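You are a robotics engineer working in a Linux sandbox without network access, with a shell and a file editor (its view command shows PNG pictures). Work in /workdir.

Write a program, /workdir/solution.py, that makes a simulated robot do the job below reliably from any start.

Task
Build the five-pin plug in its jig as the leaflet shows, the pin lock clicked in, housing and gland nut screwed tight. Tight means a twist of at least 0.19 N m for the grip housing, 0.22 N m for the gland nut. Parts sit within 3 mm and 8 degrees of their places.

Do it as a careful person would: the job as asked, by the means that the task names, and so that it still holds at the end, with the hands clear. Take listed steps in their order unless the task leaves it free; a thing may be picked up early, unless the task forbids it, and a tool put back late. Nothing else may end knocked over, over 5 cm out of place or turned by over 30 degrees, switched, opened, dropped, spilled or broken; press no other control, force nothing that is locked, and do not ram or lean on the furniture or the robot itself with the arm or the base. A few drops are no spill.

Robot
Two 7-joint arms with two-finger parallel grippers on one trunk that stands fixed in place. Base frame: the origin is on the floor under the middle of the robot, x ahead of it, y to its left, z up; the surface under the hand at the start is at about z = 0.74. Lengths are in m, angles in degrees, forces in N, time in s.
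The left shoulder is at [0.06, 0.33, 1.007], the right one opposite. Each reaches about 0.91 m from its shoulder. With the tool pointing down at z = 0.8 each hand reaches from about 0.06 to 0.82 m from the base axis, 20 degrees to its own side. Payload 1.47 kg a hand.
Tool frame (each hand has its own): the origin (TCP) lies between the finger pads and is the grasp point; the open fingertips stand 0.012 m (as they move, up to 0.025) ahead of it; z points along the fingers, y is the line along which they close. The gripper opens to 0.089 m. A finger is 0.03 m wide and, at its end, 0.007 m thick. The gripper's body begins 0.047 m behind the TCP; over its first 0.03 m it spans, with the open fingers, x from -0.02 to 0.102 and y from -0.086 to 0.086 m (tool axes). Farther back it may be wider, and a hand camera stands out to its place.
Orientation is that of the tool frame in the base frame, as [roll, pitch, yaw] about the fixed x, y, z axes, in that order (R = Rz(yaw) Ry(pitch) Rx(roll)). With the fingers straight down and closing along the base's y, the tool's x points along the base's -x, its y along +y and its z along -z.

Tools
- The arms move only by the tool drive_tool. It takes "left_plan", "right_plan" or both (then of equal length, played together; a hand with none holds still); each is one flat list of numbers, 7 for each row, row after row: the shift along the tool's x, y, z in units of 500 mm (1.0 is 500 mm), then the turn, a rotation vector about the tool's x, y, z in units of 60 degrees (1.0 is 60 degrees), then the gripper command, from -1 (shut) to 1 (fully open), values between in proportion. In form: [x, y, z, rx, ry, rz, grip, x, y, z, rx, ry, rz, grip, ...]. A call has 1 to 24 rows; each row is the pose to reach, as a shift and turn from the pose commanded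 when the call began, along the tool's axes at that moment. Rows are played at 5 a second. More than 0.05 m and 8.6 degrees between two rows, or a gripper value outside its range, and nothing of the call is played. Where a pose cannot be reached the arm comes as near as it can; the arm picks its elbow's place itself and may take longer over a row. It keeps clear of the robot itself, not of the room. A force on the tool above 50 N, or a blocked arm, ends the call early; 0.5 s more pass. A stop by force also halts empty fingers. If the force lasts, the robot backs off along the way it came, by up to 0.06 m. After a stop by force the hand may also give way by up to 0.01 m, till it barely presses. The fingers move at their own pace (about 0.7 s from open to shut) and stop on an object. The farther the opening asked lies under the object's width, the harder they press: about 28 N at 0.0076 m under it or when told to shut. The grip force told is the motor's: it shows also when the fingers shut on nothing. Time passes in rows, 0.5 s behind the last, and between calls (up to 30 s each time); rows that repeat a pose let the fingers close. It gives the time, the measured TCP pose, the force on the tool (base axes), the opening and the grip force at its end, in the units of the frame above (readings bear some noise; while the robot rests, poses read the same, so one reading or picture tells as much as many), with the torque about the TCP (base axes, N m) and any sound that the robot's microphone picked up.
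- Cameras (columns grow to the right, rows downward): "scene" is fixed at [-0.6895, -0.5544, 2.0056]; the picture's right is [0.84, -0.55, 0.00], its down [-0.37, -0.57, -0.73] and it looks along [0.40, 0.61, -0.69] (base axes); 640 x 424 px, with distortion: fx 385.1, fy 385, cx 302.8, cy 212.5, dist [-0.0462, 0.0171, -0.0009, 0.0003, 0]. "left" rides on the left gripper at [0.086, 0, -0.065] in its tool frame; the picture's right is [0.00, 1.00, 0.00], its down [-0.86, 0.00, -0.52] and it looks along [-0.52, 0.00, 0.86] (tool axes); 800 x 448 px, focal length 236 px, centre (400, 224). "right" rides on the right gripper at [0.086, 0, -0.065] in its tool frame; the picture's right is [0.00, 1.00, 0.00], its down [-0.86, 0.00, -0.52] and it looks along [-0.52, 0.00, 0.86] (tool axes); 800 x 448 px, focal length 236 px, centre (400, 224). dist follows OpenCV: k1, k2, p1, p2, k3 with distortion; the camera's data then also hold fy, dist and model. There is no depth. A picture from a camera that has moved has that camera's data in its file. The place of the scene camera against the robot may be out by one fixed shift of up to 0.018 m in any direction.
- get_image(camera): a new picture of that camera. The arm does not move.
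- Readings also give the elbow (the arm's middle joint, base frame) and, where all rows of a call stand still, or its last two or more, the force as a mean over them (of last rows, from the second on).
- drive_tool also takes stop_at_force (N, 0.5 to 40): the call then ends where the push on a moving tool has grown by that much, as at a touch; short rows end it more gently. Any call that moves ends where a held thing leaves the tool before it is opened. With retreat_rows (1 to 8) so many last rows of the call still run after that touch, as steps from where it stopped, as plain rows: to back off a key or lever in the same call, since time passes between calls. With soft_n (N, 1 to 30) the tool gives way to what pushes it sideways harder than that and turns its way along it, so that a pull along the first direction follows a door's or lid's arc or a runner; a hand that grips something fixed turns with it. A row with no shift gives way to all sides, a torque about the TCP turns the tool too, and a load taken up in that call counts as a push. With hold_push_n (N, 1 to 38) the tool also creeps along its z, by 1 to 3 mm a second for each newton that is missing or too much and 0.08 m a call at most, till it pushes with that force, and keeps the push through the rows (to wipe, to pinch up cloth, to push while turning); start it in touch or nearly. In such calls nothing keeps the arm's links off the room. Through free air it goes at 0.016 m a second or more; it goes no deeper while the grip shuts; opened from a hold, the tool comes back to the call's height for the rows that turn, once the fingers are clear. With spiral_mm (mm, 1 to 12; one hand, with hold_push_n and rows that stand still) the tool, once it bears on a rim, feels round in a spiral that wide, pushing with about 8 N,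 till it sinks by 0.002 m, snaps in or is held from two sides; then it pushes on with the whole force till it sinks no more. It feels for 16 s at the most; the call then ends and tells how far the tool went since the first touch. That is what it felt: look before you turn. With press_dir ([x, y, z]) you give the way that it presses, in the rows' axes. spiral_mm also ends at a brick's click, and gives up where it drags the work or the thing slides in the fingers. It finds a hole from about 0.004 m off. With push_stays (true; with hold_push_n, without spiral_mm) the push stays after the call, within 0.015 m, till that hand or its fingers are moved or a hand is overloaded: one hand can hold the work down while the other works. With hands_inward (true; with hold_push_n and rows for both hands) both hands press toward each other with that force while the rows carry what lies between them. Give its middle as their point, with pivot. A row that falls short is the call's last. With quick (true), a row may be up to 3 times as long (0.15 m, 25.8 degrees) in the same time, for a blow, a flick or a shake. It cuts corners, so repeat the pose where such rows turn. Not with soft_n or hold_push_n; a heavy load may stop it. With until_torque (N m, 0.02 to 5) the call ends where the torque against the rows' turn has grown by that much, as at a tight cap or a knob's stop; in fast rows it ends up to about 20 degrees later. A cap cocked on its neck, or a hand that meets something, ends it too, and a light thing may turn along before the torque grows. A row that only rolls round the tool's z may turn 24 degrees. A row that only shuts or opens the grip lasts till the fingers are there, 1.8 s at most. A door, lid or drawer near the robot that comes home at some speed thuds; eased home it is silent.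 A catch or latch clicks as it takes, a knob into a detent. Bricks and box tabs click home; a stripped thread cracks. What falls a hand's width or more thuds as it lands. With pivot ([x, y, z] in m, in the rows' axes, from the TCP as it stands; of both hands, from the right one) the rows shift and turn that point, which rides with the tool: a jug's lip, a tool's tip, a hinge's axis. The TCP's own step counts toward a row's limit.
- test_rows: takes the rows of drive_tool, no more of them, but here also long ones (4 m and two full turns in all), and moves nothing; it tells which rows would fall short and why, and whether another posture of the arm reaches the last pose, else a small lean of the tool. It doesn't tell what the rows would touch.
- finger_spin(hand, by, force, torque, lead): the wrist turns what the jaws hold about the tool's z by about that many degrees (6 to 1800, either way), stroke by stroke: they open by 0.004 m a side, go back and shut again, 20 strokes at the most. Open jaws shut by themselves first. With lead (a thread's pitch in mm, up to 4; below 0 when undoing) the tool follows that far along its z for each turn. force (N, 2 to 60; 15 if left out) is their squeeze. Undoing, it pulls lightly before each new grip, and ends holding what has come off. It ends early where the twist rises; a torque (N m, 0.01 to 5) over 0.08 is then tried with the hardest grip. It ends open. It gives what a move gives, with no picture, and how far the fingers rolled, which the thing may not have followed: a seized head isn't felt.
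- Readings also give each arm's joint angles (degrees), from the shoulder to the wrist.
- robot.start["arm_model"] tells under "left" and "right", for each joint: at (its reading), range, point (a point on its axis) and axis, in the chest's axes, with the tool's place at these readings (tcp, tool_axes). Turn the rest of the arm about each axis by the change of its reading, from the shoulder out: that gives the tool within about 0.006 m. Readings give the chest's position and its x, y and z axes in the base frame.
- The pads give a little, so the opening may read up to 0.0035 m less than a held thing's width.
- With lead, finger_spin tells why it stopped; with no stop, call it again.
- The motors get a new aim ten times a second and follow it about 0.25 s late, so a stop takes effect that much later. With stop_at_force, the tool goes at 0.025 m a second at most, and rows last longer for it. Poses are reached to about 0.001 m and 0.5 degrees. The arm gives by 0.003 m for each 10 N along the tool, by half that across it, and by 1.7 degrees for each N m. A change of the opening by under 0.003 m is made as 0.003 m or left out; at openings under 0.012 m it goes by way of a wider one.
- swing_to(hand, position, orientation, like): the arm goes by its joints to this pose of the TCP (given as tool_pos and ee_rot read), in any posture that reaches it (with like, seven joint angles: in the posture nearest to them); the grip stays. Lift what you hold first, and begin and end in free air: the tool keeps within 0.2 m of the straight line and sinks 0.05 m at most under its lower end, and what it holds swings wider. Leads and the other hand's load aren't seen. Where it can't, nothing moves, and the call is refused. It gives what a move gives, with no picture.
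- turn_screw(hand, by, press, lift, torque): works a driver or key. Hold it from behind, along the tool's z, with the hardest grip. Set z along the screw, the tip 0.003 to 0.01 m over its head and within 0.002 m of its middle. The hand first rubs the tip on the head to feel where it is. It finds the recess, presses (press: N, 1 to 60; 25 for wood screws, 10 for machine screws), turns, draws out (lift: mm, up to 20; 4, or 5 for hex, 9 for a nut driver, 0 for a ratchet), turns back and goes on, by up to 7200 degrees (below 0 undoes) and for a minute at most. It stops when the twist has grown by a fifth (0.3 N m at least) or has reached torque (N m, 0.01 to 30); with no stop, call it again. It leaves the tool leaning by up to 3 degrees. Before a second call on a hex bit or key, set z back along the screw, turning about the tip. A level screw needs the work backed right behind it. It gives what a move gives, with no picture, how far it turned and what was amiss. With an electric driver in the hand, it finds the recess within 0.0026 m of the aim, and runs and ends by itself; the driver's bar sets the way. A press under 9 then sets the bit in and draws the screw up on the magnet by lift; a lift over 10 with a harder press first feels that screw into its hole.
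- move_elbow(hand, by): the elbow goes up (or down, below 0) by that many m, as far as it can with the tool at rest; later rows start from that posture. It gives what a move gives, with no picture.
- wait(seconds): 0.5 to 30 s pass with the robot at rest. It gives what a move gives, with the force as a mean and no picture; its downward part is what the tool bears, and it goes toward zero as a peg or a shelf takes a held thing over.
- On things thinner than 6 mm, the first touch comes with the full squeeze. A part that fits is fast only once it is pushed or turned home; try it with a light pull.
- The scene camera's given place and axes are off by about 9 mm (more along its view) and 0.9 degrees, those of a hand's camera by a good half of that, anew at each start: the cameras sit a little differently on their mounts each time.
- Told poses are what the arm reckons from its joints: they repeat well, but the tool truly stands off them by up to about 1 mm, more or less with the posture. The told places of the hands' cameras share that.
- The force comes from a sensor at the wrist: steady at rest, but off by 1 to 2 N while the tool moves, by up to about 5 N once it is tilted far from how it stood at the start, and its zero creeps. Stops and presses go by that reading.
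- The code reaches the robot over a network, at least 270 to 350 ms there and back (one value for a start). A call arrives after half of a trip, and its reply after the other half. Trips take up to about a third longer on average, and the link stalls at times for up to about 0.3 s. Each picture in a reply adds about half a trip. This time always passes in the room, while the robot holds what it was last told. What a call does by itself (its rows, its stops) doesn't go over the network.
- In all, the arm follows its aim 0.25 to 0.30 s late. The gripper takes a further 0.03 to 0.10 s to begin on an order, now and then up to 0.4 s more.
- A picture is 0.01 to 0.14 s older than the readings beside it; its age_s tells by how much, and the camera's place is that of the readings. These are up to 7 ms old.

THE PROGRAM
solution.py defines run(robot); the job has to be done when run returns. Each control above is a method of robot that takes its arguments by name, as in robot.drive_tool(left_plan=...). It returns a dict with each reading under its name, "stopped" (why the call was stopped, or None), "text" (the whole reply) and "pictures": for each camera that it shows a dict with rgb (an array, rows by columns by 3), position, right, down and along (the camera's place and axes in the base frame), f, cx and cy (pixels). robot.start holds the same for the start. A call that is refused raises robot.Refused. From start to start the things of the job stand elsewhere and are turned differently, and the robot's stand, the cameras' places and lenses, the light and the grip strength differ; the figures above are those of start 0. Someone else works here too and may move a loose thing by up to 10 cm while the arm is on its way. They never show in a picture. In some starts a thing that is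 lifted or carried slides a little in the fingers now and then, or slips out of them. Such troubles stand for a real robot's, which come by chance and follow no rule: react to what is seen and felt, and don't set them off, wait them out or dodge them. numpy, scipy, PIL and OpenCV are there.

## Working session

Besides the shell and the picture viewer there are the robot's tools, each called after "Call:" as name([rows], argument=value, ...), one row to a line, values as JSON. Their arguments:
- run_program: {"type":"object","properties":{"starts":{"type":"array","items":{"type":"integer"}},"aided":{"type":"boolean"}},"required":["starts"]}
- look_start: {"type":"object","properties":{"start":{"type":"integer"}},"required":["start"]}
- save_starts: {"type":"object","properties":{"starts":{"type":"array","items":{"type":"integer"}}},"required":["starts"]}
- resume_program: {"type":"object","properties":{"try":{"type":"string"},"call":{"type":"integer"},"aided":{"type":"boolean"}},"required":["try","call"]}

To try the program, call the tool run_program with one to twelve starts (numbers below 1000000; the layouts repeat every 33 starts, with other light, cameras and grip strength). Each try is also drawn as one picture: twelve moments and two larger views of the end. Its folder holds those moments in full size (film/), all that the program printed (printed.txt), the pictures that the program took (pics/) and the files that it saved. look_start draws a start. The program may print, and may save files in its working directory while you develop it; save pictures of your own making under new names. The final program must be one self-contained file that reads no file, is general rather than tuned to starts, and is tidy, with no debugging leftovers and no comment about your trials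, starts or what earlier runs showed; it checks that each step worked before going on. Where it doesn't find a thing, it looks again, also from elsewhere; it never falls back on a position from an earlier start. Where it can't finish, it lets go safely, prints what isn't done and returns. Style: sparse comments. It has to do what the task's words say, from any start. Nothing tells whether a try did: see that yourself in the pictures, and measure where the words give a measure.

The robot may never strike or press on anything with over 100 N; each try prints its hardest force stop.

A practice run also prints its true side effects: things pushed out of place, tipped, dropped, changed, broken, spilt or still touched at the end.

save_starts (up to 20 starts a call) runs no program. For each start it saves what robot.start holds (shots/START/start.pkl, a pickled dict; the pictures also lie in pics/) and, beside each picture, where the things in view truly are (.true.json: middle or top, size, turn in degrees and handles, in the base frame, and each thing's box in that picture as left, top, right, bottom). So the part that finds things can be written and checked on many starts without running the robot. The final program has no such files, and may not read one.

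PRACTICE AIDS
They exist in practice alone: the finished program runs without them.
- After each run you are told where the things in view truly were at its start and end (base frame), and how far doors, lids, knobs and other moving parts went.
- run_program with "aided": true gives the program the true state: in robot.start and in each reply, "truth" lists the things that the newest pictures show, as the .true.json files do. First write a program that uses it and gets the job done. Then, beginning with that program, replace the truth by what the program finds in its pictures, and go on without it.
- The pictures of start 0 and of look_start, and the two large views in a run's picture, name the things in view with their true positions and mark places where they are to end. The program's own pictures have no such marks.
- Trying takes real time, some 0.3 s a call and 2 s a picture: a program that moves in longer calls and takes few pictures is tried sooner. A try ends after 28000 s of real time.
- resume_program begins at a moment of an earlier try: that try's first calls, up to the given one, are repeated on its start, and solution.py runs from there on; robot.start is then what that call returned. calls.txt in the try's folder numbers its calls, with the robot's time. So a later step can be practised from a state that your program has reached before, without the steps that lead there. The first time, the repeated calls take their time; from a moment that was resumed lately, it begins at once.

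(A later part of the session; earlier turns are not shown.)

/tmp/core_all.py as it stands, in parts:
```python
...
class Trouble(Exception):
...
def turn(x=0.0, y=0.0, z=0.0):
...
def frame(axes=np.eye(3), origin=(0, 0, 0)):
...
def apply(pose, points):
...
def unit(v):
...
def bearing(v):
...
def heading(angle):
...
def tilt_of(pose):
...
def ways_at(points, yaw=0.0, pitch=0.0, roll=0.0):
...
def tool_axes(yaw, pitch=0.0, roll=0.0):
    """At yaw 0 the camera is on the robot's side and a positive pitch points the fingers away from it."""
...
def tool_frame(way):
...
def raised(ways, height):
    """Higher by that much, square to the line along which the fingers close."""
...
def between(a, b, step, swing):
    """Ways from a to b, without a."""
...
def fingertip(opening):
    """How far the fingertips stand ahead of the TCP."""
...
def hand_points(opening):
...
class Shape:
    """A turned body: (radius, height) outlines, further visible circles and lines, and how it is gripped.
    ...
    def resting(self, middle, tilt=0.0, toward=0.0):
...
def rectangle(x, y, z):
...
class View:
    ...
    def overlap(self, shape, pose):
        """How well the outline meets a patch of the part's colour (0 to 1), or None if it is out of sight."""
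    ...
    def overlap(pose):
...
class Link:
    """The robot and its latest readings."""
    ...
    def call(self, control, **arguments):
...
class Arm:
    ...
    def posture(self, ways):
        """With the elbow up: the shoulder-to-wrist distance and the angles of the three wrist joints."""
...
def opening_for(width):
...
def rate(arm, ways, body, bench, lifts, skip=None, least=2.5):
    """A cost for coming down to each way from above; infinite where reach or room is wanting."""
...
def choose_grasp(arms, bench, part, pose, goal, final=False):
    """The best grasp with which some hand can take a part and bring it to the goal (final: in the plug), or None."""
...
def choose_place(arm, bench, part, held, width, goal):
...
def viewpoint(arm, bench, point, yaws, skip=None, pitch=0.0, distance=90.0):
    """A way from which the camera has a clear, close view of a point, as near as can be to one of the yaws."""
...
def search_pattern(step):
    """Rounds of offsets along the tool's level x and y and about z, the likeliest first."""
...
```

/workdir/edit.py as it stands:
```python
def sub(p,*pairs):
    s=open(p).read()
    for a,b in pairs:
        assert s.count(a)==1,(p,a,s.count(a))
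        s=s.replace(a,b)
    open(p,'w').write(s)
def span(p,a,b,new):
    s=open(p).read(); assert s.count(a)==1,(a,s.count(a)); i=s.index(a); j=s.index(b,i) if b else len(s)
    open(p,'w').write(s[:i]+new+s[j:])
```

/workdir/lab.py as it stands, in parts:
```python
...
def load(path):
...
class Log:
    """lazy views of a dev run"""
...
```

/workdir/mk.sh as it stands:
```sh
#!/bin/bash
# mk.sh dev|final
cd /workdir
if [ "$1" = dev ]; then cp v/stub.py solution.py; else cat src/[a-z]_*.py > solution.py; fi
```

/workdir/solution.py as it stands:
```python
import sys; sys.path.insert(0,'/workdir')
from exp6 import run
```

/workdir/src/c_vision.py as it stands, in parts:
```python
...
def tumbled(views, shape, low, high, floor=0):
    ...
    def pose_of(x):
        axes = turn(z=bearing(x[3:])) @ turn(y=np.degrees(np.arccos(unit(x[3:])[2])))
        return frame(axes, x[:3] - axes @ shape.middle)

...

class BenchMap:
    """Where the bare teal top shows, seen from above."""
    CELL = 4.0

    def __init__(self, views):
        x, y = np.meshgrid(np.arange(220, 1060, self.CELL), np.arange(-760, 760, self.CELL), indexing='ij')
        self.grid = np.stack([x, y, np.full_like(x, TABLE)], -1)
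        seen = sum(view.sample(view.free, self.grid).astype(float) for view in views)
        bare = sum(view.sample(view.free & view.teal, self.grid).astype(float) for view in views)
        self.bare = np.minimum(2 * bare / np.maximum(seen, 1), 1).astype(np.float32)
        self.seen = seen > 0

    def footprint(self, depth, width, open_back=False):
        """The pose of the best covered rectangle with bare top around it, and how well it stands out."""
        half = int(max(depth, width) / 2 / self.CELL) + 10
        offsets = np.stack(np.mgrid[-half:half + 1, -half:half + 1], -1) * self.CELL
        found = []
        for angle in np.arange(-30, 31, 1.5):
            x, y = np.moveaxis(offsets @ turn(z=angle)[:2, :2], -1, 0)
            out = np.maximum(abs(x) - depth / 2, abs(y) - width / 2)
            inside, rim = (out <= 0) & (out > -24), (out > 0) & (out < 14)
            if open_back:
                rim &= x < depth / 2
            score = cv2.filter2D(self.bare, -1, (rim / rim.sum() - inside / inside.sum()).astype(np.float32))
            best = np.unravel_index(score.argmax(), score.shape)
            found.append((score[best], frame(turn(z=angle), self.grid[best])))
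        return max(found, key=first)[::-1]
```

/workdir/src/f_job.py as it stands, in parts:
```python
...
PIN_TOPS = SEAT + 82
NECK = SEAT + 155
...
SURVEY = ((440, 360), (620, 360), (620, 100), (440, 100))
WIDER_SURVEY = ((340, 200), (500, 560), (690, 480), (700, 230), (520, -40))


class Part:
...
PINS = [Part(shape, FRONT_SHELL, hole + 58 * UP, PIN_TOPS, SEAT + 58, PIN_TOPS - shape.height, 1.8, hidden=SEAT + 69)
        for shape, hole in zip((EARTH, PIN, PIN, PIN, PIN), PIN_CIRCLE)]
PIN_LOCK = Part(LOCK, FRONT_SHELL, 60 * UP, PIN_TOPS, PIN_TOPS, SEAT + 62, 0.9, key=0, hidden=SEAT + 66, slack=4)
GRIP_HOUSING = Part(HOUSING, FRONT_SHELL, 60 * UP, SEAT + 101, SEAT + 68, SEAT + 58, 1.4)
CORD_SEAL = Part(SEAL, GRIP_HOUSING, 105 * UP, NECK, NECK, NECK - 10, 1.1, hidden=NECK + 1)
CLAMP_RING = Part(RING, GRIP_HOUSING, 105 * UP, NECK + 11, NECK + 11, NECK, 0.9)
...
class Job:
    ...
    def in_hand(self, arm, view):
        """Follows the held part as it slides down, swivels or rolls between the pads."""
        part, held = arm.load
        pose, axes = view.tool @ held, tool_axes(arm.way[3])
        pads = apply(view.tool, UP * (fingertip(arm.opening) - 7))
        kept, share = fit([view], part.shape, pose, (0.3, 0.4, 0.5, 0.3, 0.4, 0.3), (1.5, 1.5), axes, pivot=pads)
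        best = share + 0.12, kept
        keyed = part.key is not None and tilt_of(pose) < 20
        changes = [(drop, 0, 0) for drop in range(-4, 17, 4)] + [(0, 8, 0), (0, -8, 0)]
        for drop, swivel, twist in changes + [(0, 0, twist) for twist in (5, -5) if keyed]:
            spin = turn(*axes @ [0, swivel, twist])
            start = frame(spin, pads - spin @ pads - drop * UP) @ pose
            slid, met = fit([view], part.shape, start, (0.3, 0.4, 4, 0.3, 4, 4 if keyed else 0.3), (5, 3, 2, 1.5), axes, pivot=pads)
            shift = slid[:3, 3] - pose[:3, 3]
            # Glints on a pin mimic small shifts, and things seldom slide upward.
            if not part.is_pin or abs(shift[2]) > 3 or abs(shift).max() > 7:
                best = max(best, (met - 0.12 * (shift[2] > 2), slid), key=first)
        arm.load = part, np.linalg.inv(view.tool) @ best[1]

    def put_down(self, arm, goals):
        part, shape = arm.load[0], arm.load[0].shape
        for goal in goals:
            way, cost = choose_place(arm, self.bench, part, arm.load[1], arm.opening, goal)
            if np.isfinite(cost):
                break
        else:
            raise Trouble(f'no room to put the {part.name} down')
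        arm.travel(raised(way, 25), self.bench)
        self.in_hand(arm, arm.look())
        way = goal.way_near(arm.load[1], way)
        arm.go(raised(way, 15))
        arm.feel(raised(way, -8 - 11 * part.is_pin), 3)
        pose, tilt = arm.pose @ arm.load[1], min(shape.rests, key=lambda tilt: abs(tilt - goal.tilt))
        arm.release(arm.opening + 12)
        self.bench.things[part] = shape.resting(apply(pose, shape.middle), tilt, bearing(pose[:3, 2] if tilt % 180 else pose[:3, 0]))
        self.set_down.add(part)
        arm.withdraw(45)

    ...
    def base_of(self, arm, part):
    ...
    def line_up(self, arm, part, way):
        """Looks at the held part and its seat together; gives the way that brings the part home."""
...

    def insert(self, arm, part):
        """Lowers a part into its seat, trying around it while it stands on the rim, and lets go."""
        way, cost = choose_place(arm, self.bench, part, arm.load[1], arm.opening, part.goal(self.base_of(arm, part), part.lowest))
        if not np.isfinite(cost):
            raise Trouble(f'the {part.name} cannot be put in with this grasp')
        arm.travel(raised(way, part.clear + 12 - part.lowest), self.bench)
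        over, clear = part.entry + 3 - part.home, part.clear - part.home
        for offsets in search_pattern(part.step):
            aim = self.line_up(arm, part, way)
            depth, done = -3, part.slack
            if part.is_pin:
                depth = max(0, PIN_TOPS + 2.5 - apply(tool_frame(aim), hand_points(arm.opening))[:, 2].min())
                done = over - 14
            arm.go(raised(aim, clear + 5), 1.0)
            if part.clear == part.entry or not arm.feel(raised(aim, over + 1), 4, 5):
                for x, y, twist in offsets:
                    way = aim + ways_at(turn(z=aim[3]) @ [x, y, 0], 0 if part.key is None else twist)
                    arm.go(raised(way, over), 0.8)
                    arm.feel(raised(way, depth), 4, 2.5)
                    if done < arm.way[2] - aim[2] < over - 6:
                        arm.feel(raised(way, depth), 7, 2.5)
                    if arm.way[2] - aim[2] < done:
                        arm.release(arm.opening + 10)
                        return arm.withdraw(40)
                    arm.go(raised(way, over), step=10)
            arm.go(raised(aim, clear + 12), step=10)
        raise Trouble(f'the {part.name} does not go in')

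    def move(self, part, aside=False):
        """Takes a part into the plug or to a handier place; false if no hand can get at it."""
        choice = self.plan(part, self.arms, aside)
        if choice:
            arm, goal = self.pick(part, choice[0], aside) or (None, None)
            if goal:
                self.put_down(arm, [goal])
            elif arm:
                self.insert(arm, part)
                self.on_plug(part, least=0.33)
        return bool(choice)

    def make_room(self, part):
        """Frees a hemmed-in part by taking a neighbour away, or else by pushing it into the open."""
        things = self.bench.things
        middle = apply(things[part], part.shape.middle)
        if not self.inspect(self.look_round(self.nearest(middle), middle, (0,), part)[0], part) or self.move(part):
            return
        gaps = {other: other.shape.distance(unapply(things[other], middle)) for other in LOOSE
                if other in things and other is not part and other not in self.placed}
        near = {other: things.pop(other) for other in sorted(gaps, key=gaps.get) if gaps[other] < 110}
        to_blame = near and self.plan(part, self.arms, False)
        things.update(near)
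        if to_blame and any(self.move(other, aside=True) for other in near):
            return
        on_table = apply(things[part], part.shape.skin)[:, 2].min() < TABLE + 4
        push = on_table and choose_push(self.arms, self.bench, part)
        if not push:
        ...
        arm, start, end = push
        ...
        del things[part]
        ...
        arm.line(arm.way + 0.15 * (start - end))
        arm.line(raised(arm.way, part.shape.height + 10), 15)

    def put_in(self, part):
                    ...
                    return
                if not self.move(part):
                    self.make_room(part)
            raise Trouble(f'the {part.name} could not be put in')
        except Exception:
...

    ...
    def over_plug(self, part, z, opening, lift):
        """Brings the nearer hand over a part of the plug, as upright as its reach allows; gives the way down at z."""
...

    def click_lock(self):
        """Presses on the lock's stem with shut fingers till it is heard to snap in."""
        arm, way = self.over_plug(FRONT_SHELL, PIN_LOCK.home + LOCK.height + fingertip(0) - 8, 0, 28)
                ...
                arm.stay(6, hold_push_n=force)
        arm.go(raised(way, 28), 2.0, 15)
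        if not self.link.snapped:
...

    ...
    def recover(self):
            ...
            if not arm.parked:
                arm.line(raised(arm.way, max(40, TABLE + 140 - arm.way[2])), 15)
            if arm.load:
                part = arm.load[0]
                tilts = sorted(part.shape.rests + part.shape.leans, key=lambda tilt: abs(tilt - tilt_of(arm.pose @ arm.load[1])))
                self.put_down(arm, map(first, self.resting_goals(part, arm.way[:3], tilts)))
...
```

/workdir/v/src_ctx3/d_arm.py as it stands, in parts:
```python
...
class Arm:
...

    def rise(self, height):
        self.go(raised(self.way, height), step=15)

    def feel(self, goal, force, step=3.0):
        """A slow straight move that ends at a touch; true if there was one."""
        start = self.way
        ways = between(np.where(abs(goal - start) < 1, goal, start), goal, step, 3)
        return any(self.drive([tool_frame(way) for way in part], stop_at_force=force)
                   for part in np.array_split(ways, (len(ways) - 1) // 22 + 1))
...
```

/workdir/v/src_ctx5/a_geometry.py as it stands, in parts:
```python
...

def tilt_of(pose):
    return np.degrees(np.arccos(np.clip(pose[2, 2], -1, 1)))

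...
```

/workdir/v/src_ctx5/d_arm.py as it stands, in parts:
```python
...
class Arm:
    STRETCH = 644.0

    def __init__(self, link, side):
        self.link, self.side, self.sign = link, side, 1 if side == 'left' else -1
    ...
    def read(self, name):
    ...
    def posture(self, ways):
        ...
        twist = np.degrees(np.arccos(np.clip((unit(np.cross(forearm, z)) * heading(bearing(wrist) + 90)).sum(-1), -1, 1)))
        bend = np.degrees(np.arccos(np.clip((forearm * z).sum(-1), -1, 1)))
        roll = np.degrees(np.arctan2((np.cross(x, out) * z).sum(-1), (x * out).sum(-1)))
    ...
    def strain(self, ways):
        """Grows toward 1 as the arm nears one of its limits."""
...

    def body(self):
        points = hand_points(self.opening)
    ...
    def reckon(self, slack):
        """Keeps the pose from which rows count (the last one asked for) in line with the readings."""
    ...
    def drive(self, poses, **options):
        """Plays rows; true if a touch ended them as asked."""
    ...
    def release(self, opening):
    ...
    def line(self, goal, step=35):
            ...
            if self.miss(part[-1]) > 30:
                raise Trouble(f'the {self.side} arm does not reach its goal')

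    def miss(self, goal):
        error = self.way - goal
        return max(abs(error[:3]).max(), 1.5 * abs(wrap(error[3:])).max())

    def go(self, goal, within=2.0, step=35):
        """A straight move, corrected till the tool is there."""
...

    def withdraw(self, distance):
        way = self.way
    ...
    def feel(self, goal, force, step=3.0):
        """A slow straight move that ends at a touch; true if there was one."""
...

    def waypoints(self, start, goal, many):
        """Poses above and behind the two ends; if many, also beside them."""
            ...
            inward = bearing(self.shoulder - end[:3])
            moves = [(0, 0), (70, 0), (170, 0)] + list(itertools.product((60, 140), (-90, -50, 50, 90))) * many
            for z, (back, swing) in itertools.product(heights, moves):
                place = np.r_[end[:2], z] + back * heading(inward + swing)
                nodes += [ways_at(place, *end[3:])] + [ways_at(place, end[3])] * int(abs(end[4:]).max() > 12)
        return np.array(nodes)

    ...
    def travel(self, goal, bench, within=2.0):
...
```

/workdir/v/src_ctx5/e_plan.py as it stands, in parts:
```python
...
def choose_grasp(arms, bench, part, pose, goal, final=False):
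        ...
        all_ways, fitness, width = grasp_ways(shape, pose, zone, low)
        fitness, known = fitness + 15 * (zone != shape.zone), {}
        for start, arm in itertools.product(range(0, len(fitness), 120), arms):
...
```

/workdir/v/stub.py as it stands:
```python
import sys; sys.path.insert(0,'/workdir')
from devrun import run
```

```bash
cd /workdir; cp -r src v/src_ctx6; cat > e40.py <<'EOF'
from edit import *
J='src/f_job.py'; A='src/d_arm.py'
span(J,"        best = share + 0.12, kept\n","    def put_down",'''        results = [(share + 0.12, kept)]
        keyed = part.key is not None and tilt_of(pose) < 20
        spread = 0.3, 0.4, 4, 0.3, 0.4 if part.is_pin else 4, 4 if keyed else 0.3
        changes = [(drop, 0, 0) for drop in range(-4, 17, 4)]
        changes += [(0, 8, 0), (0, -8, 0)] * (not part.is_pin) + [(0, 0, 5), (0, 0, -5)] * keyed
        for drop, swivel, twist in changes:
            spin = turn(*axes @ [0, swivel, twist])
            start = frame(spin, pads - spin @ pads - drop * UP) @ pose
            slid, met = fit([view], part.shape, start, spread, (5, 3, 2, 1.5), axes, pivot=pads)
            rise = slid[2, 3] - pose[2, 3]
            # Glints on a pin mimic small shifts, and things seldom slide upward.
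            results.append((met + 0.12, kept) if part.is_pin and abs(rise) < 3 else (met - 0.12 * (rise > 2), slid))
        arm.load = part, np.linalg.inv(view.tool) @ max(results, key=first)[1]

''')
span(J,"    def insert(self, arm, part):","    def move(",'''    def insert(self, arm, part):
        """Lowers a part into its seat, trying around it while it stands on the rim, and lets go."""
        goal = part.goal(self.base_of(arm, part), part.lowest)
        way, cost = choose_place(arm, self.bench, part, arm.load[1], arm.opening, goal)
        if not np.isfinite(cost):
            raise Trouble(f'the {part.name} cannot be put in with this grasp')
        arm.travel(raised(way, part.clear + 12 - part.lowest), self.bench)
        over, clear = part.entry + 3 - part.home, part.clear - part.home
        for offsets in search_pattern(part.step):
            aim = self.line_up(arm, part, way)
            if arm.strain(raised(aim, clear + 12)) > 1.4:
                raise Trouble(f'the {part.name} cannot be put in with this grasp')
            arm.go(raised(aim, clear + 5), 1.0)
            if part.clear == part.entry or not arm.feel(raised(aim, over + 1), 4, 5):
                for x, y, twist in offsets:
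                    way = aim + ways_at(turn(z=aim[3]) @ [x, y, 0], 0 if part.key is None else twist)
                    if self.sink(arm, part, way, over):
                        arm.release(arm.opening + 10)
                        return arm.withdraw(40)
                    arm.go(raised(way, over), step=10)
            arm.go(raised(aim, clear + 12), step=10)
        raise Trouble(f'the {part.name} does not go in')

    def sink(self, arm, part, way, over):
        """One try to get down to a way from over it; true if the part went in."""
        depth, done = -3, part.slack
        if part.is_pin:
            depth = max(0, PIN_TOPS + 2.5 - apply(tool_frame(way), hand_points(arm.opening))[:, 2].min())
            done = over - 14
        arm.go(raised(way, over), 0.8)
        arm.feel(raised(way, depth), 4, 2.5)
        if part is PIN_LOCK and arm.way[2] - way[2] > over - 6:
            arm.wiggle(way)
        if done < arm.way[2] - way[2] < (over if part is CLAMP_RING else over - 6):
            arm.feel(raised(way, depth), 10 if part is CLAMP_RING else 7, 2.5)
        return arm.way[2] - way[2] < done

''')
sub(J,("""                if not self.move(part):
                    self.make_room(part)
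""","""                if part is CORD_SEAL and self.seal_is_wedged():
                    self.press_seal()
                elif not self.move(part):
                    self.make_room(part)
"""),
("""    def click_lock(self):
""",'''    def seal_is_wedged(self):
        pose = self.bench.things[CORD_SEAL]
        return abs(pose[2, 2]) > 0.8 and NECK - 15 < apply(pose, SEAL.skin)[:, 2].min() < NECK - 2

    def press_seal(self):
        """Presses it home with shut fingers, as pulling it out would lift the plug."""
        arm, way = self.over_plug(GRIP_HOUSING, CORD_SEAL.home + SEAL.height + fingertip(0), 0, 28)
        del self.bench.things[CORD_SEAL]
        arm.feel(way, 10)
        arm.rise(28)

    def click_lock(self):
'''),
("arm.line(raised(arm.way, max(40, TABLE + 140 - arm.way[2])), 15)","arm.rise(max(40, TABLE + 140 - arm.way[2]))"),
("arm.line(raised(arm.way, part.shape.height + 10), 15)","arm.rise(part.shape.height + 10)"),
("arm.go(raised(way, 28), 2.0, 15)","arm.rise(28)"),
)
sub(A,("""                raise Trouble(f'the {self.side} arm does not reach its goal')

    def miss""","""                raise Trouble(f'the {self.side} arm does not reach its goal')
            if np.linalg.norm(self.read('force')) > 18:
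                raise Trouble(f'the {self.side} hand met something')

    def miss"""),
("""    def withdraw(self""",'''    def rise(self, height):
        """Up by that much, or as far as the arm reaches."""
        ways = between(self.way, raised(self.way, height), 5, 5)
        count = np.argmax(np.r_[self.strain(ways), np.inf] > 1.4)
        if count:
            self.line(ways[count - 1], 15)

    def withdraw(self'''),
("""    def waypoints(""",'''    def wiggle(self, way):
        """Presses down lightly while circling and twisting a little over a way."""
        way = np.r_[way[:2], self.way[2], way[3:]]
        rows = [way + ways_at(min(i / 2, 1.5) * heading(40 * i), 2.5 * np.sin(1.1 * i)) for i in range(20)] + [way]
        self.drive([tool_frame(row) for row in rows], hold_push_n=5, press_dir=(-self.aim[2, :3]).tolist())
        self.reckon(0)

    def waypoints('''))
EOF
PYTHONPATH=. python3 e40.py; ./lg.sh 036_start26 'INHAND brass pin slid=True' 12; grep -c . runs/036_start26/dev.txt; grep -n "does not reach" runs/036_start26/dev.txt | head -3
```

```text
 > INHAND brass pin slid=True before err[-0.5 -0.9 -0.1] truetilt 0 after err[ 3.7 -3.2 0.6] key0.0 truetilt 0 d[ 4.8 -0.1 -0.3] r9.1 shares 0.51 0.71
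 fit front shell v1 #39 share 0.71 at [629.7 -50.9 752.9] moved [-0.5 -0.6 0.1] tilt 0.2 x179.7 err[-0.3 0.2 0.9] key-0.3 truetilt 0
 . t320.1 l drive n2 [ 640.4 -58.3 924.2 -210. 1. 0. ] F[0.5, -0.6, -0.2] Mz0.0 w9.9 g28.0 
 . t321.5 l drive n1 [ 640.5 -58.4 924.6 -210. 1. 0. ] F[0.3, -0.7, -0.3] Mz0.01 w9.9 g27.9 
 . t322.7 l drive n1 [ 640.5 -58.4 924.5 -210. 1. 0. ] F[0.4, -0.4, -0.5] Mz0.01 w9.9 g27.9 
 . t323.8 l drive n1 [ 640.5 -58.4 924.5 -210. 1. 0. ] F[0.3, -0.5, -0.2] Mz0.0 w9.9 g28.1 
!!! While putting in the brass pin: the left arm does not reach its goal
 > t323.8 recover 
 . t325.1 l drive n3 [ 639.7 -58.2 933. -210. 0.7 0. ] F[0.4, -0.2, -0.2] Mz0.0 w9.9 g28.5 
!!! While putting in the brass pin: the left arm does not reach its goal
 > t325.1 recover 
 . t326.6 l drive n3 [ 637.3 -57.2 939.1 -210. 0.8 0. ] F[0.2, 0.0, 0.0] Mz0.01 w9.9 g28.0 
308
286:!!! While putting in the brass pin: the left arm does not reach its goal
289:!!! While putting in the brass pin: the left arm does not reach its goal
292:!!! While putting in the brass pin: the left arm does not reach its goal
```

```bash
cd /workdir; cat > t40.py <<'EOF'
from lab import *
import pickle
st=pickle.load(open(sorted(glob.glob('shots/*/start.pkl'))[0],'rb'))
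robot=types.SimpleNamespace(start=st); a=Arm(Link(robot),'left')
for w in ([640.5,-58.4,924.5,-210,1,0],[639.7,-58.2,933,-210,.7,0],[637.3,-57.2,939.1,-210,.8,0]):
    w=np.array(w,float); print(np.round(a.posture(w),1),a.strain(w))
EOF
python3 t40.py; sed -n 268,292p runs/036_start26/dev.txt | cut -c1-200 | tr -s ' '
```

```text
[648.3   0.1  90.9   3.8] 1.1738251256943568
[648.5   0.   91.6   3.8] 1.1789816019427917
[648.1   0.1  91.6   3.8] 1.1655045106716626
 brass 1 1 [0.5 0.5] 0.99
 grasp brass pin: ('left', array([ 698.1, 130. , 829.4, -200. , -5. , 0. ]), np.float64(6.7), array([642., -59., 793.]), 0.0) 0.6s
 . t304.5 l drive n2 [ 694.5 123. 912.7 -130.2 -0. 0. ] F[-0.1, -0.3, -0.4] Mz0.0 w19.6 g0.1 q2,47,28,62,-20,75,77 
 . t307.5 l drive n10 [ 697.5 129.4 874.6 -200. -4.8 0. ] F[0.0, -0.4, -0.1] Mz0.02 w19.6 g0.0 q-8,47,40,74,-31,64,13 
 brass 2 1 [0.5 0.5] 0.99
 fit brass pin v2 #38 share 0.62 at [699.2 129.3 745.6] moved [-0.7 -0.5 -0.5] tilt 0.4 x-0.0 err[-0.7 -0.5 -0.5] key0.0 truetilt 0
 . t309.2 l drive n1 [ 697.6 129.8 874.6 -199.8 -4.8 0. ] F[0.0, -0.1, -0.2] Mz0.01 w19.6 g0.0 q-8,47,40,74,-31,64,14 
 . t312.2 l drive n10 {'stop_at_force': 6} [ 698. 130. 829.1 -199.8 -4.8 0. ] F[0.4, -0.7, -0.3] Mz0.01 w19.6 g0.0 q-9,51,39,77,-34,59,15 
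 . t313.7 l drive n2 [ 698. 130.1 829.3 -200.3 -4.8 0. ] F[0.4, -0.9, 0.3] Mz0.01 w9.9 g28.1 q-9,51,39,77,-34,59,15 
 . t315.6 l drive n5 [ 697.2 130.4 874.2 -200.3 -4.8 0. ] F[0.0, -0.5, -0.5] Mz0.01 w9.9 g28.4 q-9,48,40,74,-32,64,13 
 > t315.6 insert brass pin
 . t318.0 l drive n6 [ 640.2 -57.9 929.1 -209.9 -4.8 0. ] F[0.2, -0.3, -0.4] Mz0.0 w9.9 g27.8 q14,53,42,54,-34,78,17 
 > INHAND brass pin slid=True before err[-0.5 -0.9 -0.1] key0.0 truetilt 0 after err[ 3.7 -3.2 0.6] key0.0 truetilt 0 d[ 4.8 -0.1 -0.3] r9.1 shares 0.51 0.71
 fit front shell v1 #39 share 0.71 at [629.7 -50.9 752.9] moved [-0.5 -0.6 0.1] tilt 0.2 x179.7 err[-0.3 0.2 0.9] key-0.3 truetilt 0
 . t320.1 l drive n2 [ 640.4 -58.3 924.2 -210. 1. 0. ] F[0.5, -0.6, -0.2] Mz0.0 w9.9 g28.0 q28,68,35,21,-32,96,10 
 . t321.5 l drive n1 [ 640.5 -58.4 924.6 -210. 1. 0. ] F[0.3, -0.7, -0.3] Mz0.01 w9.9 g27.9 q28,68,35,21,-32,96,10 
 . t322.7 l drive n1 [ 640.5 -58.4 924.5 -210. 1. 0. ] F[0.4, -0.4, -0.5] Mz0.01 w9.9 g27.9 q28,68,35,21,-32,96,10 
 . t323.8 l drive n1 [ 640.5 -58.4 924.5 -210. 1. 0. ] F[0.3, -0.5, -0.2] Mz0.0 w9.9 g28.1 q28,68,35,21,-32,96,10 
!!! While putting in the brass pin: the left arm does not reach its goal
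 > t323.8 recover 
 . t325.1 l drive n3 [ 639.7 -58.2 933. -210. 0.7 0. ] F[0.4, -0.2, -0.2] Mz0.0 w9.9 g28.5 q27,66,33,23,-30,95,10 
!!! While putting in the brass pin: the left arm does not reach its goal
 > t325.1 recover 
 . t326.6 l drive n3 [ 637.3 -57.2 939.1 -210. 0.8 0. ] F[0.2, 0.0, 0.0] Mz0.01 w9.9 g28.0 q30,66,21,19,-20,97,7 
!!! While putting in the brass pin: the left arm does not reach its goal
```

```bash
cd /workdir; cat > e41.py <<'EOF'
from edit import *
J='src/f_job.py'; A='src/d_arm.py'
sub(J,("if arm.strain(raised(aim, clear + 12)) > 1.4:","if not arm.reaches(raised(aim, clear + 5)):"),
("            arm.go(raised(aim, clear + 12), step=10)\n","            arm.rise(aim[2] + clear + 12 - arm.way[2])\n"))
sub(A,("count = np.argmax(np.r_[self.strain(ways), np.inf] > 1.4)","count = np.argmin(np.r_[self.reaches(ways), False])"),
("    def body(self):","    def reaches(self, ways):\n        return self.strain(ways) < 1.14\n\n    def body(self):"))
EOF
PYTHONPATH=. python3 e41.py; cat > t41.py <<'EOF'
# offline: the new in_hand on logged pin views
from lab import *
R=pickle.load(open('v/inhand.pkl','rb'))
P=[r for r in R if r[2].endswith(' pin') and r[4]['tilt']<5 and r[0][:3]>='022']
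print(len(P)); L={}
for run,i,nm,F,t in P:
    if run not in L: L={run:Log(run)}
    v=L[run][i]; part=PINS[nm[0]=='b']; c=np.array(t['centre'])*1e3
    yaw,roll,pitch=Rotation.from_matrix(v.tool[:3,:3]@tool_axes(0.0).T).as_euler('ZXY',degrees=True)
    arm=types.SimpleNamespace(load=(part,np.linalg.inv(v.tool)@F[0][0]),way=ways_at(v.tool[:3,3],yaw,-pitch),opening=v.opening)
    Job.in_hand(None,arm,v)
    e0=apply(F[0][0],part.shape.middle)-c; e1=apply(v.tool@arm.load[1],part.shape.middle)-c
    if abs(e0).max()>2.5 or abs(e1).max()>2.5: print(run,i,nm,np.round(e0,1),np.round(e1,1))
EOF
time python3 t41.py
```

```text
169
025_start1 39 brass pin [-1.2 -0.4  5.7] [-1.4 -0.6  0.6]
real	0m17.140s
user	0m13.512s
sys	0m3.300s
```

```bash
cd /workdir; awk 'length>120{print FILENAME":"FNR": "$0}' src/*.py; ./mk.sh final; python3 -m pyflakes solution.py 2>&1 | head; python3 - <<'EOF'
import re,ast
s=open('/workdir/solution.py').read(); t=ast.parse(s)
names=set()
for n in ast.walk(t):
    if isinstance(n,(ast.FunctionDef,ast.ClassDef)): names.add(n.name)
    if isinstance(n,ast.Attribute) and isinstance(n.ctx,ast.Store): names.add(n.attr)
    if isinstance(n,ast.Name) and isinstance(n.ctx,ast.Store): names.add(n.id)
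    if isinstance(n,ast.arg): names.add(n.arg)
print([n for n in names if len(re.findall(r'\b'+n+r'\b',s))<2])
loads={n.attr for n in ast.walk(t) if isinstance(n,ast.Attribute) and isinstance(n.ctx,ast.Load)}
print({n.attr for n in ast.walk(t) if isinstance(n,ast.Attribute) and isinstance(n.ctx,ast.Store)}-loads)
EOF
```

```text
src/b_shapes.py:78: JIG = Shape('jig', 'dark', [(45.5, 12), (45.5, 34)], [(32.3, 12), (32.3, 32.5), (33.8, 34)], lines=rectangle(55, 65, 12))
src/b_shapes.py:82: EARTH = Shape('earth pin', 'brass', [(3.5, 0), (3.5, 55), (7.5, 55), (7.5, 57.5), (6, 57.5), (6, 79)], [(4, 62), (4, 79)],
src/b_shapes.py:84: PIN = Shape('brass pin', 'brass', [(2.5, 0), (2.5, 50), (6.25, 50), (6.25, 52.5), (5, 52.5), (5, 74)], [(2.7, 60), (2.7, 74)],
src/b_shapes.py:90:                 [(27.7, 0), (27.7, 20), (12.7, 85), (12.7, 105)], rests=(99.4, 0, 180), zones=((52, 78), (4, 29), (87, 105)), low=30)
src/b_shapes.py:91: SEAL = Shape('cord seal', 'dark', [(12, 0), (12, 20.5)], [(6.3, 0), (6.3, 20.5)], rests=(0, 90), zones=((3, 20.5),), low=10.5)
src/b_shapes.py:92: RING = Shape('clamp ring', 'brass', [(15.6, 0), (15.6, 14)], [(13.5, 0), (12.3, 1.4), (12.3, 14)], rests=(0, 90), zones=((3, 14),), low=2)
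src/c_vision.py:94:         """The share of a part's near side, above floor, that shows its colour. Holes look dark too, so then the top must."""
src/c_vision.py:105:         band = apply(pose, np.outer(np.linspace(63, 72, 8), UP)) + 5.5 * heading(bearing(self.camera[:3, 3] - pose[:3, 3]))
src/c_vision.py:251:     """The camera's mount and the jig's pose that agree best with the sights: pairs of a view and the jig as it shows it."""
src/d_arm.py:43:         return frame(Rotation.from_euler('xyz', self.read('ee_rot'), degrees=True).as_matrix(), 1000 * self.read('tool_pos'))
src/d_arm.py:66:         twist = np.degrees(np.arccos(np.clip((unit(np.cross(forearm, z)) * heading(bearing(wrist) + 90)).sum(-1), -1, 1)))
src/d_arm.py:79:         return np.max([1 + (stretch - self.STRETCH) / 25, 1 + (twist - 115) / 40, 1 + (20 - bend) / 15, 1 + (bend - 140) / 30,
src/d_arm.py:95:         self.aim = frame(turn(*np.clip(swing, -slack / 2, slack / 2)) @ pose[:3, :3], pose[:3, 3] + np.clip(shift, -slack, slack))
src/d_arm.py:102:         reason = self.link.call('drive_tool', **{self.side + '_plan': list(map(float, rows))}, **options)['stopped'] or ''
src/d_arm.py:188:             heights = [top + lift for lift in (-40, 0, 30, 65, 110, 170)] + [end[2] + lift for lift in (15, 40, 80) if many]
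src/d_arm.py:245:             self.link.call('swing_to', hand=self.side, position=list(way[:3] / 1000), orientation=[180, 0, 40 * self.sign],
src/e_plan.py:21:     """Where a part's foot is to go. With a key its x (if lying, its axis) has to point that way; lift is the room needed above."""
src/e_plan.py:54:     """The ways at which the pads take enough of a zone without reaching below low, with a cost for each, and its width."""
src/e_plan.py:60:         choices = bearing(axis) + np.array([0, 180]), np.arange(-70, 71, 5), (0, 8, -8, 16, -16, 25, -25), (0, 7, 14, -12)
src/e_plan.py:92:             costs = fitness[start:start + 120] + rate(arm, ways, hand_points(opening_for(width)), bench, (0, 20, HOVER), part)
src/e_plan.py:139:         places = middle + np.outer(((skin - middle) @ ahead).min() - backs, ahead) + np.outer(sides, heading(angle + 90))
src/e_plan.py:145:             costs = rate(arm, starts, body, bench, (0, 20, HOVER), least=1.5) + 0.2 * (abs(pitches) + abs(sides) + backs) - 4 * gain
src/f_job.py:99:         for roll, pitch, distance in ((-30, 20, 110), (-105, 0, 90), (-180, -20, 110), (-180, 0, 150), (-255, 0, 90), (-330, 0, 100)):
src/f_job.py:104:             sights.append((view, *max((fit([view], JIG, start, AFLOAT, (8, 6, 4, 3, 2)) for start in starts), key=second)))
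src/f_job.py:248:                 results.append((share + (view.overlap(shape, pose) or 0) + 0.05 * (pose[:3, 2] @ believed[:3, 2] > 0.98), pose))
src/f_job.py:262:         room = cv2.distanceTransform((self.map.bare > 0.9).astype(np.uint8), cv2.DIST_L2, 5)[::5, ::5].ravel() * self.map.CELL
src/f_job.py:285:             return choose_grasp(arms, self.bench, part, pose, part.goal(self.base_of(arms[0], part), part.lowest), final=True)
src/f_job.py:316:         arm.travel(viewpoint(arm, self.bench, point, grasp.way[3] + np.array([-70, 70]), part, distance=100), self.bench, 5.0)
src/f_job.py:381:         self.bench.things[part] = shape.resting(apply(pose, shape.middle), tilt, bearing(pose[:3, 2] if tilt % 180 else pose[:3, 0]))
src/f_job.py:536:         """Screws a part down till it holds the twist; the fingertips take it at grip over its foot, which ends at foot."""
src/f_job.py:574:                 tilts = sorted(part.shape.rests + part.shape.leans, key=lambda tilt: abs(tilt - tilt_of(arm.pose @ arm.load[1])))
python3.13: No module named pyflakes
[]
{'seen'}
```

```bash
cd /workdir; cat > e42.py <<'EOF'
from edit import *
G,B,C,A,P,J=['src/'+n+'.py' for n in('a_geometry','b_shapes','c_vision','d_arm','e_plan','f_job')]
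span(B,"JIG = Shape(","\n\nclass Bench",'''JIG = Shape('jig', 'dark', [(45.5, 12), (45.5, 34)], [(32.3, 12), (32.3, 32.5), (33.8, 34)],
            lines=rectangle(55, 65, 12))
SHELL = Shape('front shell', 'red', [(31.5, 0), (31.5, 50), (26.3, 50), (26.3, 68)], [(24, 58), (24, 68)],
              holes=[(4.7, 58, c) for c in PIN_CIRCLE[1:]] + [(5.3, 58, PIN_CIRCLE[0]), (8, 58, PIN_CIRCLE[0])],
              rests=(0, 90, 180), zones=((32, 49.5), (2, 20), (51, 68)), low=31)
EARTH = Shape('earth pin', 'brass', [(3.5, 0), (3.5, 55), (7.5, 55), (7.5, 57.5), (6, 57.5), (6, 79)],
              [(4, 62), (4, 79)], rests=(86,), leans=(60,), zones=((64, 79), (25, 50), (2, 25)), low=48)
PIN = Shape('brass pin', 'brass', [(2.5, 0), (2.5, 50), (6.25, 50), (6.25, 52.5), (5, 52.5), (5, 74)],
            [(2.7, 60), (2.7, 74)], rests=(86,), leans=(60,), zones=((59, 74), (25, 45), (2, 25)), low=44)
LOCK = Shape('pin lock', 'dark', [(23.8, 0), (23.8, 5), (6, 5), (6, 39)],
             holes=[(5.2, 5, c) for c in PIN_CIRCLE[1:]] + [(6.4, 5, PIN_CIRCLE[0]), (8.6, 5, PIN_CIRCLE[0])],
             rests=(0, 117.6), leans=(40,), zones=((14, 39), (0, 5)), low=23)
HOUSING = Shape('grip housing', 'white', [(30.6, 0), (30.6, 30), (25.1, 42), (22.7, 78), (16.4, 85.4), (16.4, 105)],
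                [(27.7, 0), (27.7, 20), (12.7, 85), (12.7, 105)],
                rests=(99.4, 0, 180), zones=((52, 78), (4, 29), (87, 105)), low=30)
SEAL = Shape('cord seal', 'dark', [(12, 0), (12, 20.5)], [(6.3, 0), (6.3, 20.5)],
             rests=(0, 90), zones=((3, 20.5),), low=10.5)
RING = Shape('clamp ring', 'brass', [(15.6, 0), (15.6, 14)], [(13.5, 0), (12.3, 1.4), (12.3, 14)],
             rests=(0, 90), zones=((3, 14),), low=2)
NUT = Shape('gland nut', 'red', [(21, 0), (21, 26.5), (17, 32)], [(17, 0), (17, 26), (9.25, 28), (9.25, 32)],
            rests=(0, 90, 180), zones=((4, 26),), low=3)
''')
sub(G,("def tilt_of(pose):\n    return np.degrees(np.arccos(np.clip(pose[2, 2], -1, 1)))",
 "def angle_between(a, b):\n    return np.degrees(np.arccos(np.clip((a * b).sum(-1), -1, 1)))\n\n\ndef tilt_of(pose):\n    return angle_between(pose[:3, 2], UP)"))
sub(C,('''"""The share of a part's near side, above floor, that shows its colour. Holes look dark too, so then the top must."""''',
 '''"""The share of a part's near side, above floor, that shows its colour; if dark like a hole, also of its top."""'''),
("        band = apply(pose, np.outer(np.linspace(63, 72, 8), UP)) + 5.5 * heading(bearing(self.camera[:3, 3] - pose[:3, 3]))\n",
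 "        facing = heading(bearing(self.camera[:3, 3] - pose[:3, 3]))\n        band = apply(pose, np.outer(np.linspace(63, 72, 8), UP)) + 5.5 * facing\n"),
('''"""The camera's mount and the jig's pose that agree best with the sights: pairs of a view and the jig as it shows it."""''',
 '''"""The camera's mount and the jig's pose that agree best with the sights: views, each with the jig as seen."""'''),
("        self.seen = seen > 0\n",""),
("turn(y=np.degrees(np.arccos(unit(x[3:])[2])))","turn(y=angle_between(unit(x[3:]), UP))"))
sub(A,("        return frame(Rotation.from_euler('xyz', self.read('ee_rot'), degrees=True).as_matrix(), 1000 * self.read('tool_pos'))",
 "        axes = Rotation.from_euler('xyz', self.read('ee_rot'), degrees=True).as_matrix()\n        return frame(axes, 1000 * self.read('tool_pos'))"),
("twist = np.degrees(np.arccos(np.clip((unit(np.cross(forearm, z)) * heading(bearing(wrist) + 90)).sum(-1), -1, 1)))","twist = angle_between(unit(np.cross(forearm, z)), heading(bearing(wrist) + 90))"),
("bend = np.degrees(np.arccos(np.clip((forearm * z).sum(-1), -1, 1)))","bend = angle_between(forearm, z)"),
("""        return np.max([1 + (stretch - self.STRETCH) / 25, 1 + (twist - 115) / 40, 1 + (20 - bend) / 15, 1 + (bend - 140) / 30,
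                       1 + (abs(roll) - 167) / 20, 1 + (260 - stretch) / 50, 0 * roll], axis=0)""",
"""        excess = [(stretch - 644) / 25, (260 - stretch) / 50, (twist - 115) / 40, (20 - bend) / 15, (bend - 140) / 30,
                  (abs(roll) - 167) / 20]
        return np.maximum(1 + np.max(excess, axis=0), 0)"""),
("    STRETCH = 644.0\n\n",""),
("        self.aim = frame(turn(*np.clip(swing, -slack / 2, slack / 2)) @ pose[:3, :3], pose[:3, 3] + np.clip(shift, -slack, slack))",
 "        swing, shift = np.clip(swing, -slack / 2, slack / 2), np.clip(shift, -slack, slack)\n        self.aim = frame(turn(*swing) @ pose[:3, :3], pose[:3, 3] + shift)"),
("        reason = self.link.call('drive_tool', **{self.side + '_plan': list(map(float, rows))}, **options)['stopped'] or ''",
 "        options[self.side + '_plan'] = list(map(float, rows))\n        reason = self.link.call('drive_tool', **options)['stopped'] or ''"),
("            heights = [top + lift for lift in (-40, 0, 30, 65, 110, 170)] + [end[2] + lift for lift in (15, 40, 80) if many]",
 "            heights = [top + lift for lift in (-40, 0, 30, 65, 110, 170)]\n            heights += [end[2] + lift for lift in (15, 40, 80)] * many"),
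("""position=list(way[:3] / 1000), orientation=[180, 0, 40 * self.sign],
                           like=""","""position=list(way[:3] / 1000),
                           orientation=[180, 0, 40 * self.sign], like="""))
sub(P,('''"""Where a part's foot is to go. With a key its x (if lying, its axis) has to point that way; lift is the room needed above."""''',
 '''"""Where a part's foot is to go; key: where its x (if lying, its axis) has to point; lift: the room needed above."""'''),
('''"""The ways at which the pads take enough of a zone without reaching below low, with a cost for each, and its width."""''',
 '''"""The ways at which the pads take enough of a zone without reaching below low, their costs and its width."""'''),
("        choices = bearing(axis) + np.array([0, 180]), np.arange(-70, 71, 5), (0, 8, -8, 16, -16, 25, -25), (0, 7, 14, -12)",
 "        choices = (bearing(axis) + np.array([0, 180]), np.arange(-70, 71, 5), (0, 8, -8, 16, -16, 25, -25),\n                   (0, 7, 14, -12))"),
("        fitness, known = fitness + 15 * (zone != shape.zone), {}","        fitness, body, known = fitness + 15 * (zone != shape.zone), hand_points(opening_for(width)), {}"),
("rate(arm, ways, hand_points(opening_for(width)), bench, (0, 20, HOVER), part)","rate(arm, ways, body, bench, (0, 20, HOVER), part)"),
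("        places = middle + np.outer(((skin - middle) @ ahead).min() - backs, ahead) + np.outer(sides, heading(angle + 90))",
 "        rear = ((skin - middle) @ ahead).min()\n        places = middle + np.outer(rear - backs, ahead) + np.outer(sides, heading(angle + 90))"),
("            costs = rate(arm, starts, body, bench, (0, 20, HOVER), least=1.5) + 0.2 * (abs(pitches) + abs(sides) + backs) - 4 * gain",
 "            costs = 0.2 * (abs(pitches) + abs(sides) + backs) - 4 * gain\n            costs += rate(arm, starts, body, bench, (0, 20, HOVER), least=1.5)"))
sub(J,("        for roll, pitch, distance in ((-30, 20, 110), (-105, 0, 90), (-180, -20, 110), (-180, 0, 150), (-255, 0, 90), (-330, 0, 100)):",
 "        for roll, pitch, distance in JIG_VIEWS:"),
("WIDER_SURVEY = ((340, 200), (500, 560), (690, 480), (700, 230), (520, -40))\n","WIDER_SURVEY = ((340, 200), (500, 560), (690, 480), (700, 230), (520, -40))\nJIG_VIEWS = ((-30, 20, 110), (-105, 0, 90), (-180, -20, 110), (-180, 0, 150), (-255, 0, 90), (-330, 0, 100))\n"),
("            sights.append((view, *max((fit([view], JIG, start, AFLOAT, (8, 6, 4, 3, 2)) for start in starts), key=second)))",
 "            fits = [fit([view], JIG, start, AFLOAT, (8, 6, 4, 3, 2)) for start in starts]\n            sights.append((view, *max(fits, key=second)))"),
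("                results.append((share + (view.overlap(shape, pose) or 0) + 0.05 * (pose[:3, 2] @ believed[:3, 2] > 0.98), pose))",
 "                alike = pose[:3, 2] @ believed[:3, 2] > 0.98\n                results.append((share + (view.overlap(shape, pose) or 0) + 0.05 * alike, pose))"),
("        room = cv2.distanceTransform((self.map.bare > 0.9).astype(np.uint8), cv2.DIST_L2, 5)[::5, ::5].ravel() * self.map.CELL",
 "        room = cv2.distanceTransform(np.uint8(self.map.bare > 0.9), cv2.DIST_L2, 5)[::5, ::5].ravel() * self.map.CELL"),
("            return choose_grasp(arms, self.bench, part, pose, part.goal(self.base_of(arms[0], part), part.lowest), final=True)",
 "            goal = part.goal(self.base_of(arms[0], part), part.lowest)\n            return choose_grasp(arms, self.bench, part, pose, goal, final=True)"),
("        arm.travel(viewpoint(arm, self.bench, point, grasp.way[3] + np.array([-70, 70]), part, distance=100), self.bench, 5.0)",
 "        sideways = grasp.way[3] + np.array([-70, 70])\n        arm.travel(viewpoint(arm, self.bench, point, sideways, part, distance=100), self.bench, 5.0)"),
("        self.bench.things[part] = shape.resting(apply(pose, shape.middle), tilt, bearing(pose[:3, 2] if tilt % 180 else pose[:3, 0]))",
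 "        toward = bearing(pose[:3, 2] if tilt % 180 else pose[:3, 0])\n        self.bench.things[part] = shape.resting(apply(pose, shape.middle), tilt, toward)"),
('''"""Screws a part down till it holds the twist; the fingertips take it at grip over its foot, which ends at foot."""''',
 '''"""Screws a part down, taken at the height grip, till it holds the twist; foot is where it has to end."""'''),
("""                part = arm.load[0]
                tilts = sorted(part.shape.rests + part.shape.leans, key=lambda tilt: abs(tilt - tilt_of(arm.pose @ arm.load[1])))""",
"""                part, present = arm.load[0], tilt_of(arm.pose @ arm.load[1])
                tilts = sorted(part.shape.rests + part.shape.leans, key=lambda tilt: abs(tilt - present))"""))
EOF
PYTHONPATH=. python3 e42.py; awk 'length>120{print FILENAME":"FNR": "$0}' src/*.py; grep -n "\.seen\|STRETCH" *.py src/*.py | grep -v "^e[0-9]" | grep -v "^t[0-9]" | head; python3 t40.py; ./mk.sh dev
```

```text
solution.py:561:        self.seen = seen > 0
solution.py:600:    STRETCH = 644.0
solution.py:656:        return np.max([1 + (stretch - self.STRETCH) / 25, 1 + (twist - 115) / 40, 1 + (20 - bend) / 15, 1 + (bend - 140) / 30,
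[648.3   0.1  90.9   3.8] 1.1738251256943568
[648.5   0.   91.6   3.8] 1.1789816019427917
[648.1   0.1  91.6   3.8] 1.1655045106716626
```

Call:
run_program(starts=[26], aided=true)

```text
start 26: the program ran to its end; ended at 141 s after 70 calls; force stops 0; side effects: plug shell is still touched; picture: runs/037_start26/film.png
truly, at the start (base frame, m): front shell middle [0.484, 0.064, 0.774], turned -99.0 degrees; brass pin middle [0.7, 0.22, 0.783], turned -90.0 degrees; brass pin middle [0.7, 0.19, 0.783], turned -90.0 degrees; green-banded earth pin middle [0.7, 0.16, 0.785], turned -90.0 degrees; brass pin middle [0.7, 0.13, 0.783], turned -90.0 degrees; brass pin middle [0.7, 0.1, 0.783], turned -90.0 degrees; cord seal middle [0.721, -0.242, 0.75], turned 131.0 degrees; clamp ring middle [0.448, -0.139, 0.747], turned 175.0 degrees; pin lock middle [0.572, -0.245, 0.76], turned -83.0 degrees; grip housing middle [0.706, -0.406, 0.766], turned -161.0 degrees; gland nut middle [0.73, -0.066, 0.756], turned -169.0 degrees; two-way adapter middle [0.568, 0.821, 0.749], turned 10.0 degrees; brown mailer right inner wall middle [0.483, 0.956, 0.741], turned to 0.0 degrees (shut 90.0, open 0.0); brown mailer right wall top middle [0.483, 0.99, 0.741], turned to 0.0 degrees (shut 90.0, open 0.0)
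truly, at the end (base frame, m): front shell middle [0.628, -0.05, 0.819], turned -90.0 degrees; brass pin middle [0.7, 0.22, 0.783], turned -90.0 degrees; brass pin middle [0.7, 0.19, 0.783], turned -90.0 degrees; green-banded earth pin middle [0.7, 0.16, 0.785], turned -90.0 degrees; brass pin middle [0.7, 0.13, 0.783], turned -90.0 degrees; brass pin middle [0.7, 0.1, 0.783], turned -90.0 degrees; cord seal middle [0.721, -0.242, 0.75], turned 131.0 degrees; clamp ring middle [0.448, -0.139, 0.747], turned 175.0 degrees; pin lock middle [0.572, -0.245, 0.76], turned -83.0 degrees; grip housing middle [0.706, -0.406, 0.766], turned -161.0 degrees; gland nut middle [0.73, -0.066, 0.756], turned -169.0 degrees; leaflet middle [0.916, -0.019, 0.873], turned -92.0 degrees; two-way adapter middle [0.568, 0.821, 0.749], turned 10.0 degrees
truly, parts that move: brown mailer right inner wall turns from 90 (shut) to 0 (open) degrees: 0 at the start, 0 to 0 on the way, 0 at the end; brown mailer right wall top turns from 90 (shut) to 0 (open) degrees: 0 at the start, 0 to 0 on the way, 0 at the end
                                                   ~~~~~~~~~~~~~~~~~~~~~~~~^~~~~~~
TypeError: can't multiply sequence by non-int of type 'numpy.bool'
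```

```bash
cd /workdir; cat > e43.py <<'EOF'
from edit import *
sub('src/f_job.py',("        changes += [(0, 8, 0), (0, -8, 0)] * (not part.is_pin) + [(0, 0, 5), (0, 0, -5)] * keyed\n",
"        changes += [] if part.is_pin else [(0, 8, 0), (0, -8, 0)]\n        changes += [(0, 0, 5), (0, 0, -5)] if keyed else []\n"))
sub('src/d_arm.py',("            heights += [end[2] + lift for lift in (15, 40, 80)] * many\n","            heights += [end[2] + lift for lift in (15, 40, 80)] if many else []\n"),
("            moves = [(0, 0), (70, 0), (170, 0)] + list(itertools.product((60, 140), (-90, -50, 50, 90))) * many\n",
"            moves = [(0, 0), (70, 0), (170, 0)]\n            moves += itertools.product((60, 140), (-90, -50, 50, 90)) if many else []\n"),
("                nodes += [ways_at(place, *end[3:])] + [ways_at(place, end[3])] * int(abs(end[4:]).max() > 12)\n",
"                nodes.append(ways_at(place, *end[3:]))\n                if abs(end[4:]).max() > 12:\n                    nodes.append(ways_at(place, end[3]))\n"))
EOF
PYTHONPATH=. python3 e43.py
```

```text
(no output)
```

Call:
run_program(starts=[26], aided=true)

```text
start 26: the program ran to its end; ended at 974 s after 403 calls; force stops 0; side effects: none; picture: runs/038_start26/film.png
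truly, at the start (base frame, m): front shell middle [0.484, 0.064, 0.774], turned -99.0 degrees; brass pin middle [0.7, 0.22, 0.783], turned -90.0 degrees; brass pin middle [0.7, 0.19, 0.783], turned -90.0 degrees; green-banded earth pin middle [0.7, 0.16, 0.785], turned -90.0 degrees; brass pin middle [0.7, 0.13, 0.783], turned -90.0 degrees; brass pin middle [0.7, 0.1, 0.783], turned -90.0 degrees; cord seal middle [0.721, -0.242, 0.75], turned 131.0 degrees; clamp ring middle [0.448, -0.139, 0.747], turned 175.0 degrees; pin lock middle [0.572, -0.245, 0.76], turned -83.0 degrees; grip housing middle [0.706, -0.406, 0.766], turned -161.0 degrees; gland nut middle [0.73, -0.066, 0.756], turned -169.0 degrees; two-way adapter middle [0.568, 0.821, 0.749], turned 10.0 degrees; brown mailer right inner wall middle [0.483, 0.956, 0.741], turned to 0.0 degrees (shut 90.0, open 0.0); brown mailer right wall top middle [0.483, 0.99, 0.741], turned to 0.0 degrees (shut 90.0, open 0.0)
truly, at the end (base frame, m): front shell middle [0.628, -0.05, 0.786], turned -90.0 degrees; brass pin middle [0.626, -0.036, 0.797], turned -83.0 degrees; brass pin middle [0.642, -0.041, 0.797], turned -90.0 degrees; green-banded earth pin middle [0.615, -0.05, 0.794], turned -41.0 degrees; brass pin middle [0.642, -0.059, 0.797], turned -120.0 degrees; brass pin middle [0.626, -0.064, 0.797], turned -60.0 degrees; clamp ring middle [0.63, -0.05, 0.914], turned 174.0 degrees; pin lock middle [0.63, -0.05, 0.833], turned -90.0 degrees; grip housing middle [0.63, -0.05, 0.855], turned 60.0 degrees; gland nut middle [0.63, -0.05, 0.909], turned 175.0 degrees; two-way adapter middle [0.568, 0.821, 0.749], turned 10.0 degrees; scrap tray middle [0.64, -0.73, 0.755], turned -90.0 degrees
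truly, parts that move: brown mailer right inner wall turns from 90 (shut) to 0 (open) degrees: 0 at the start, 0 to 0 on the way, 0 at the end; brown mailer right wall top turns from 90 (shut) to 0 (open) degrees: 0 at the start, 0 to 0 on the way, 0 at the end
```

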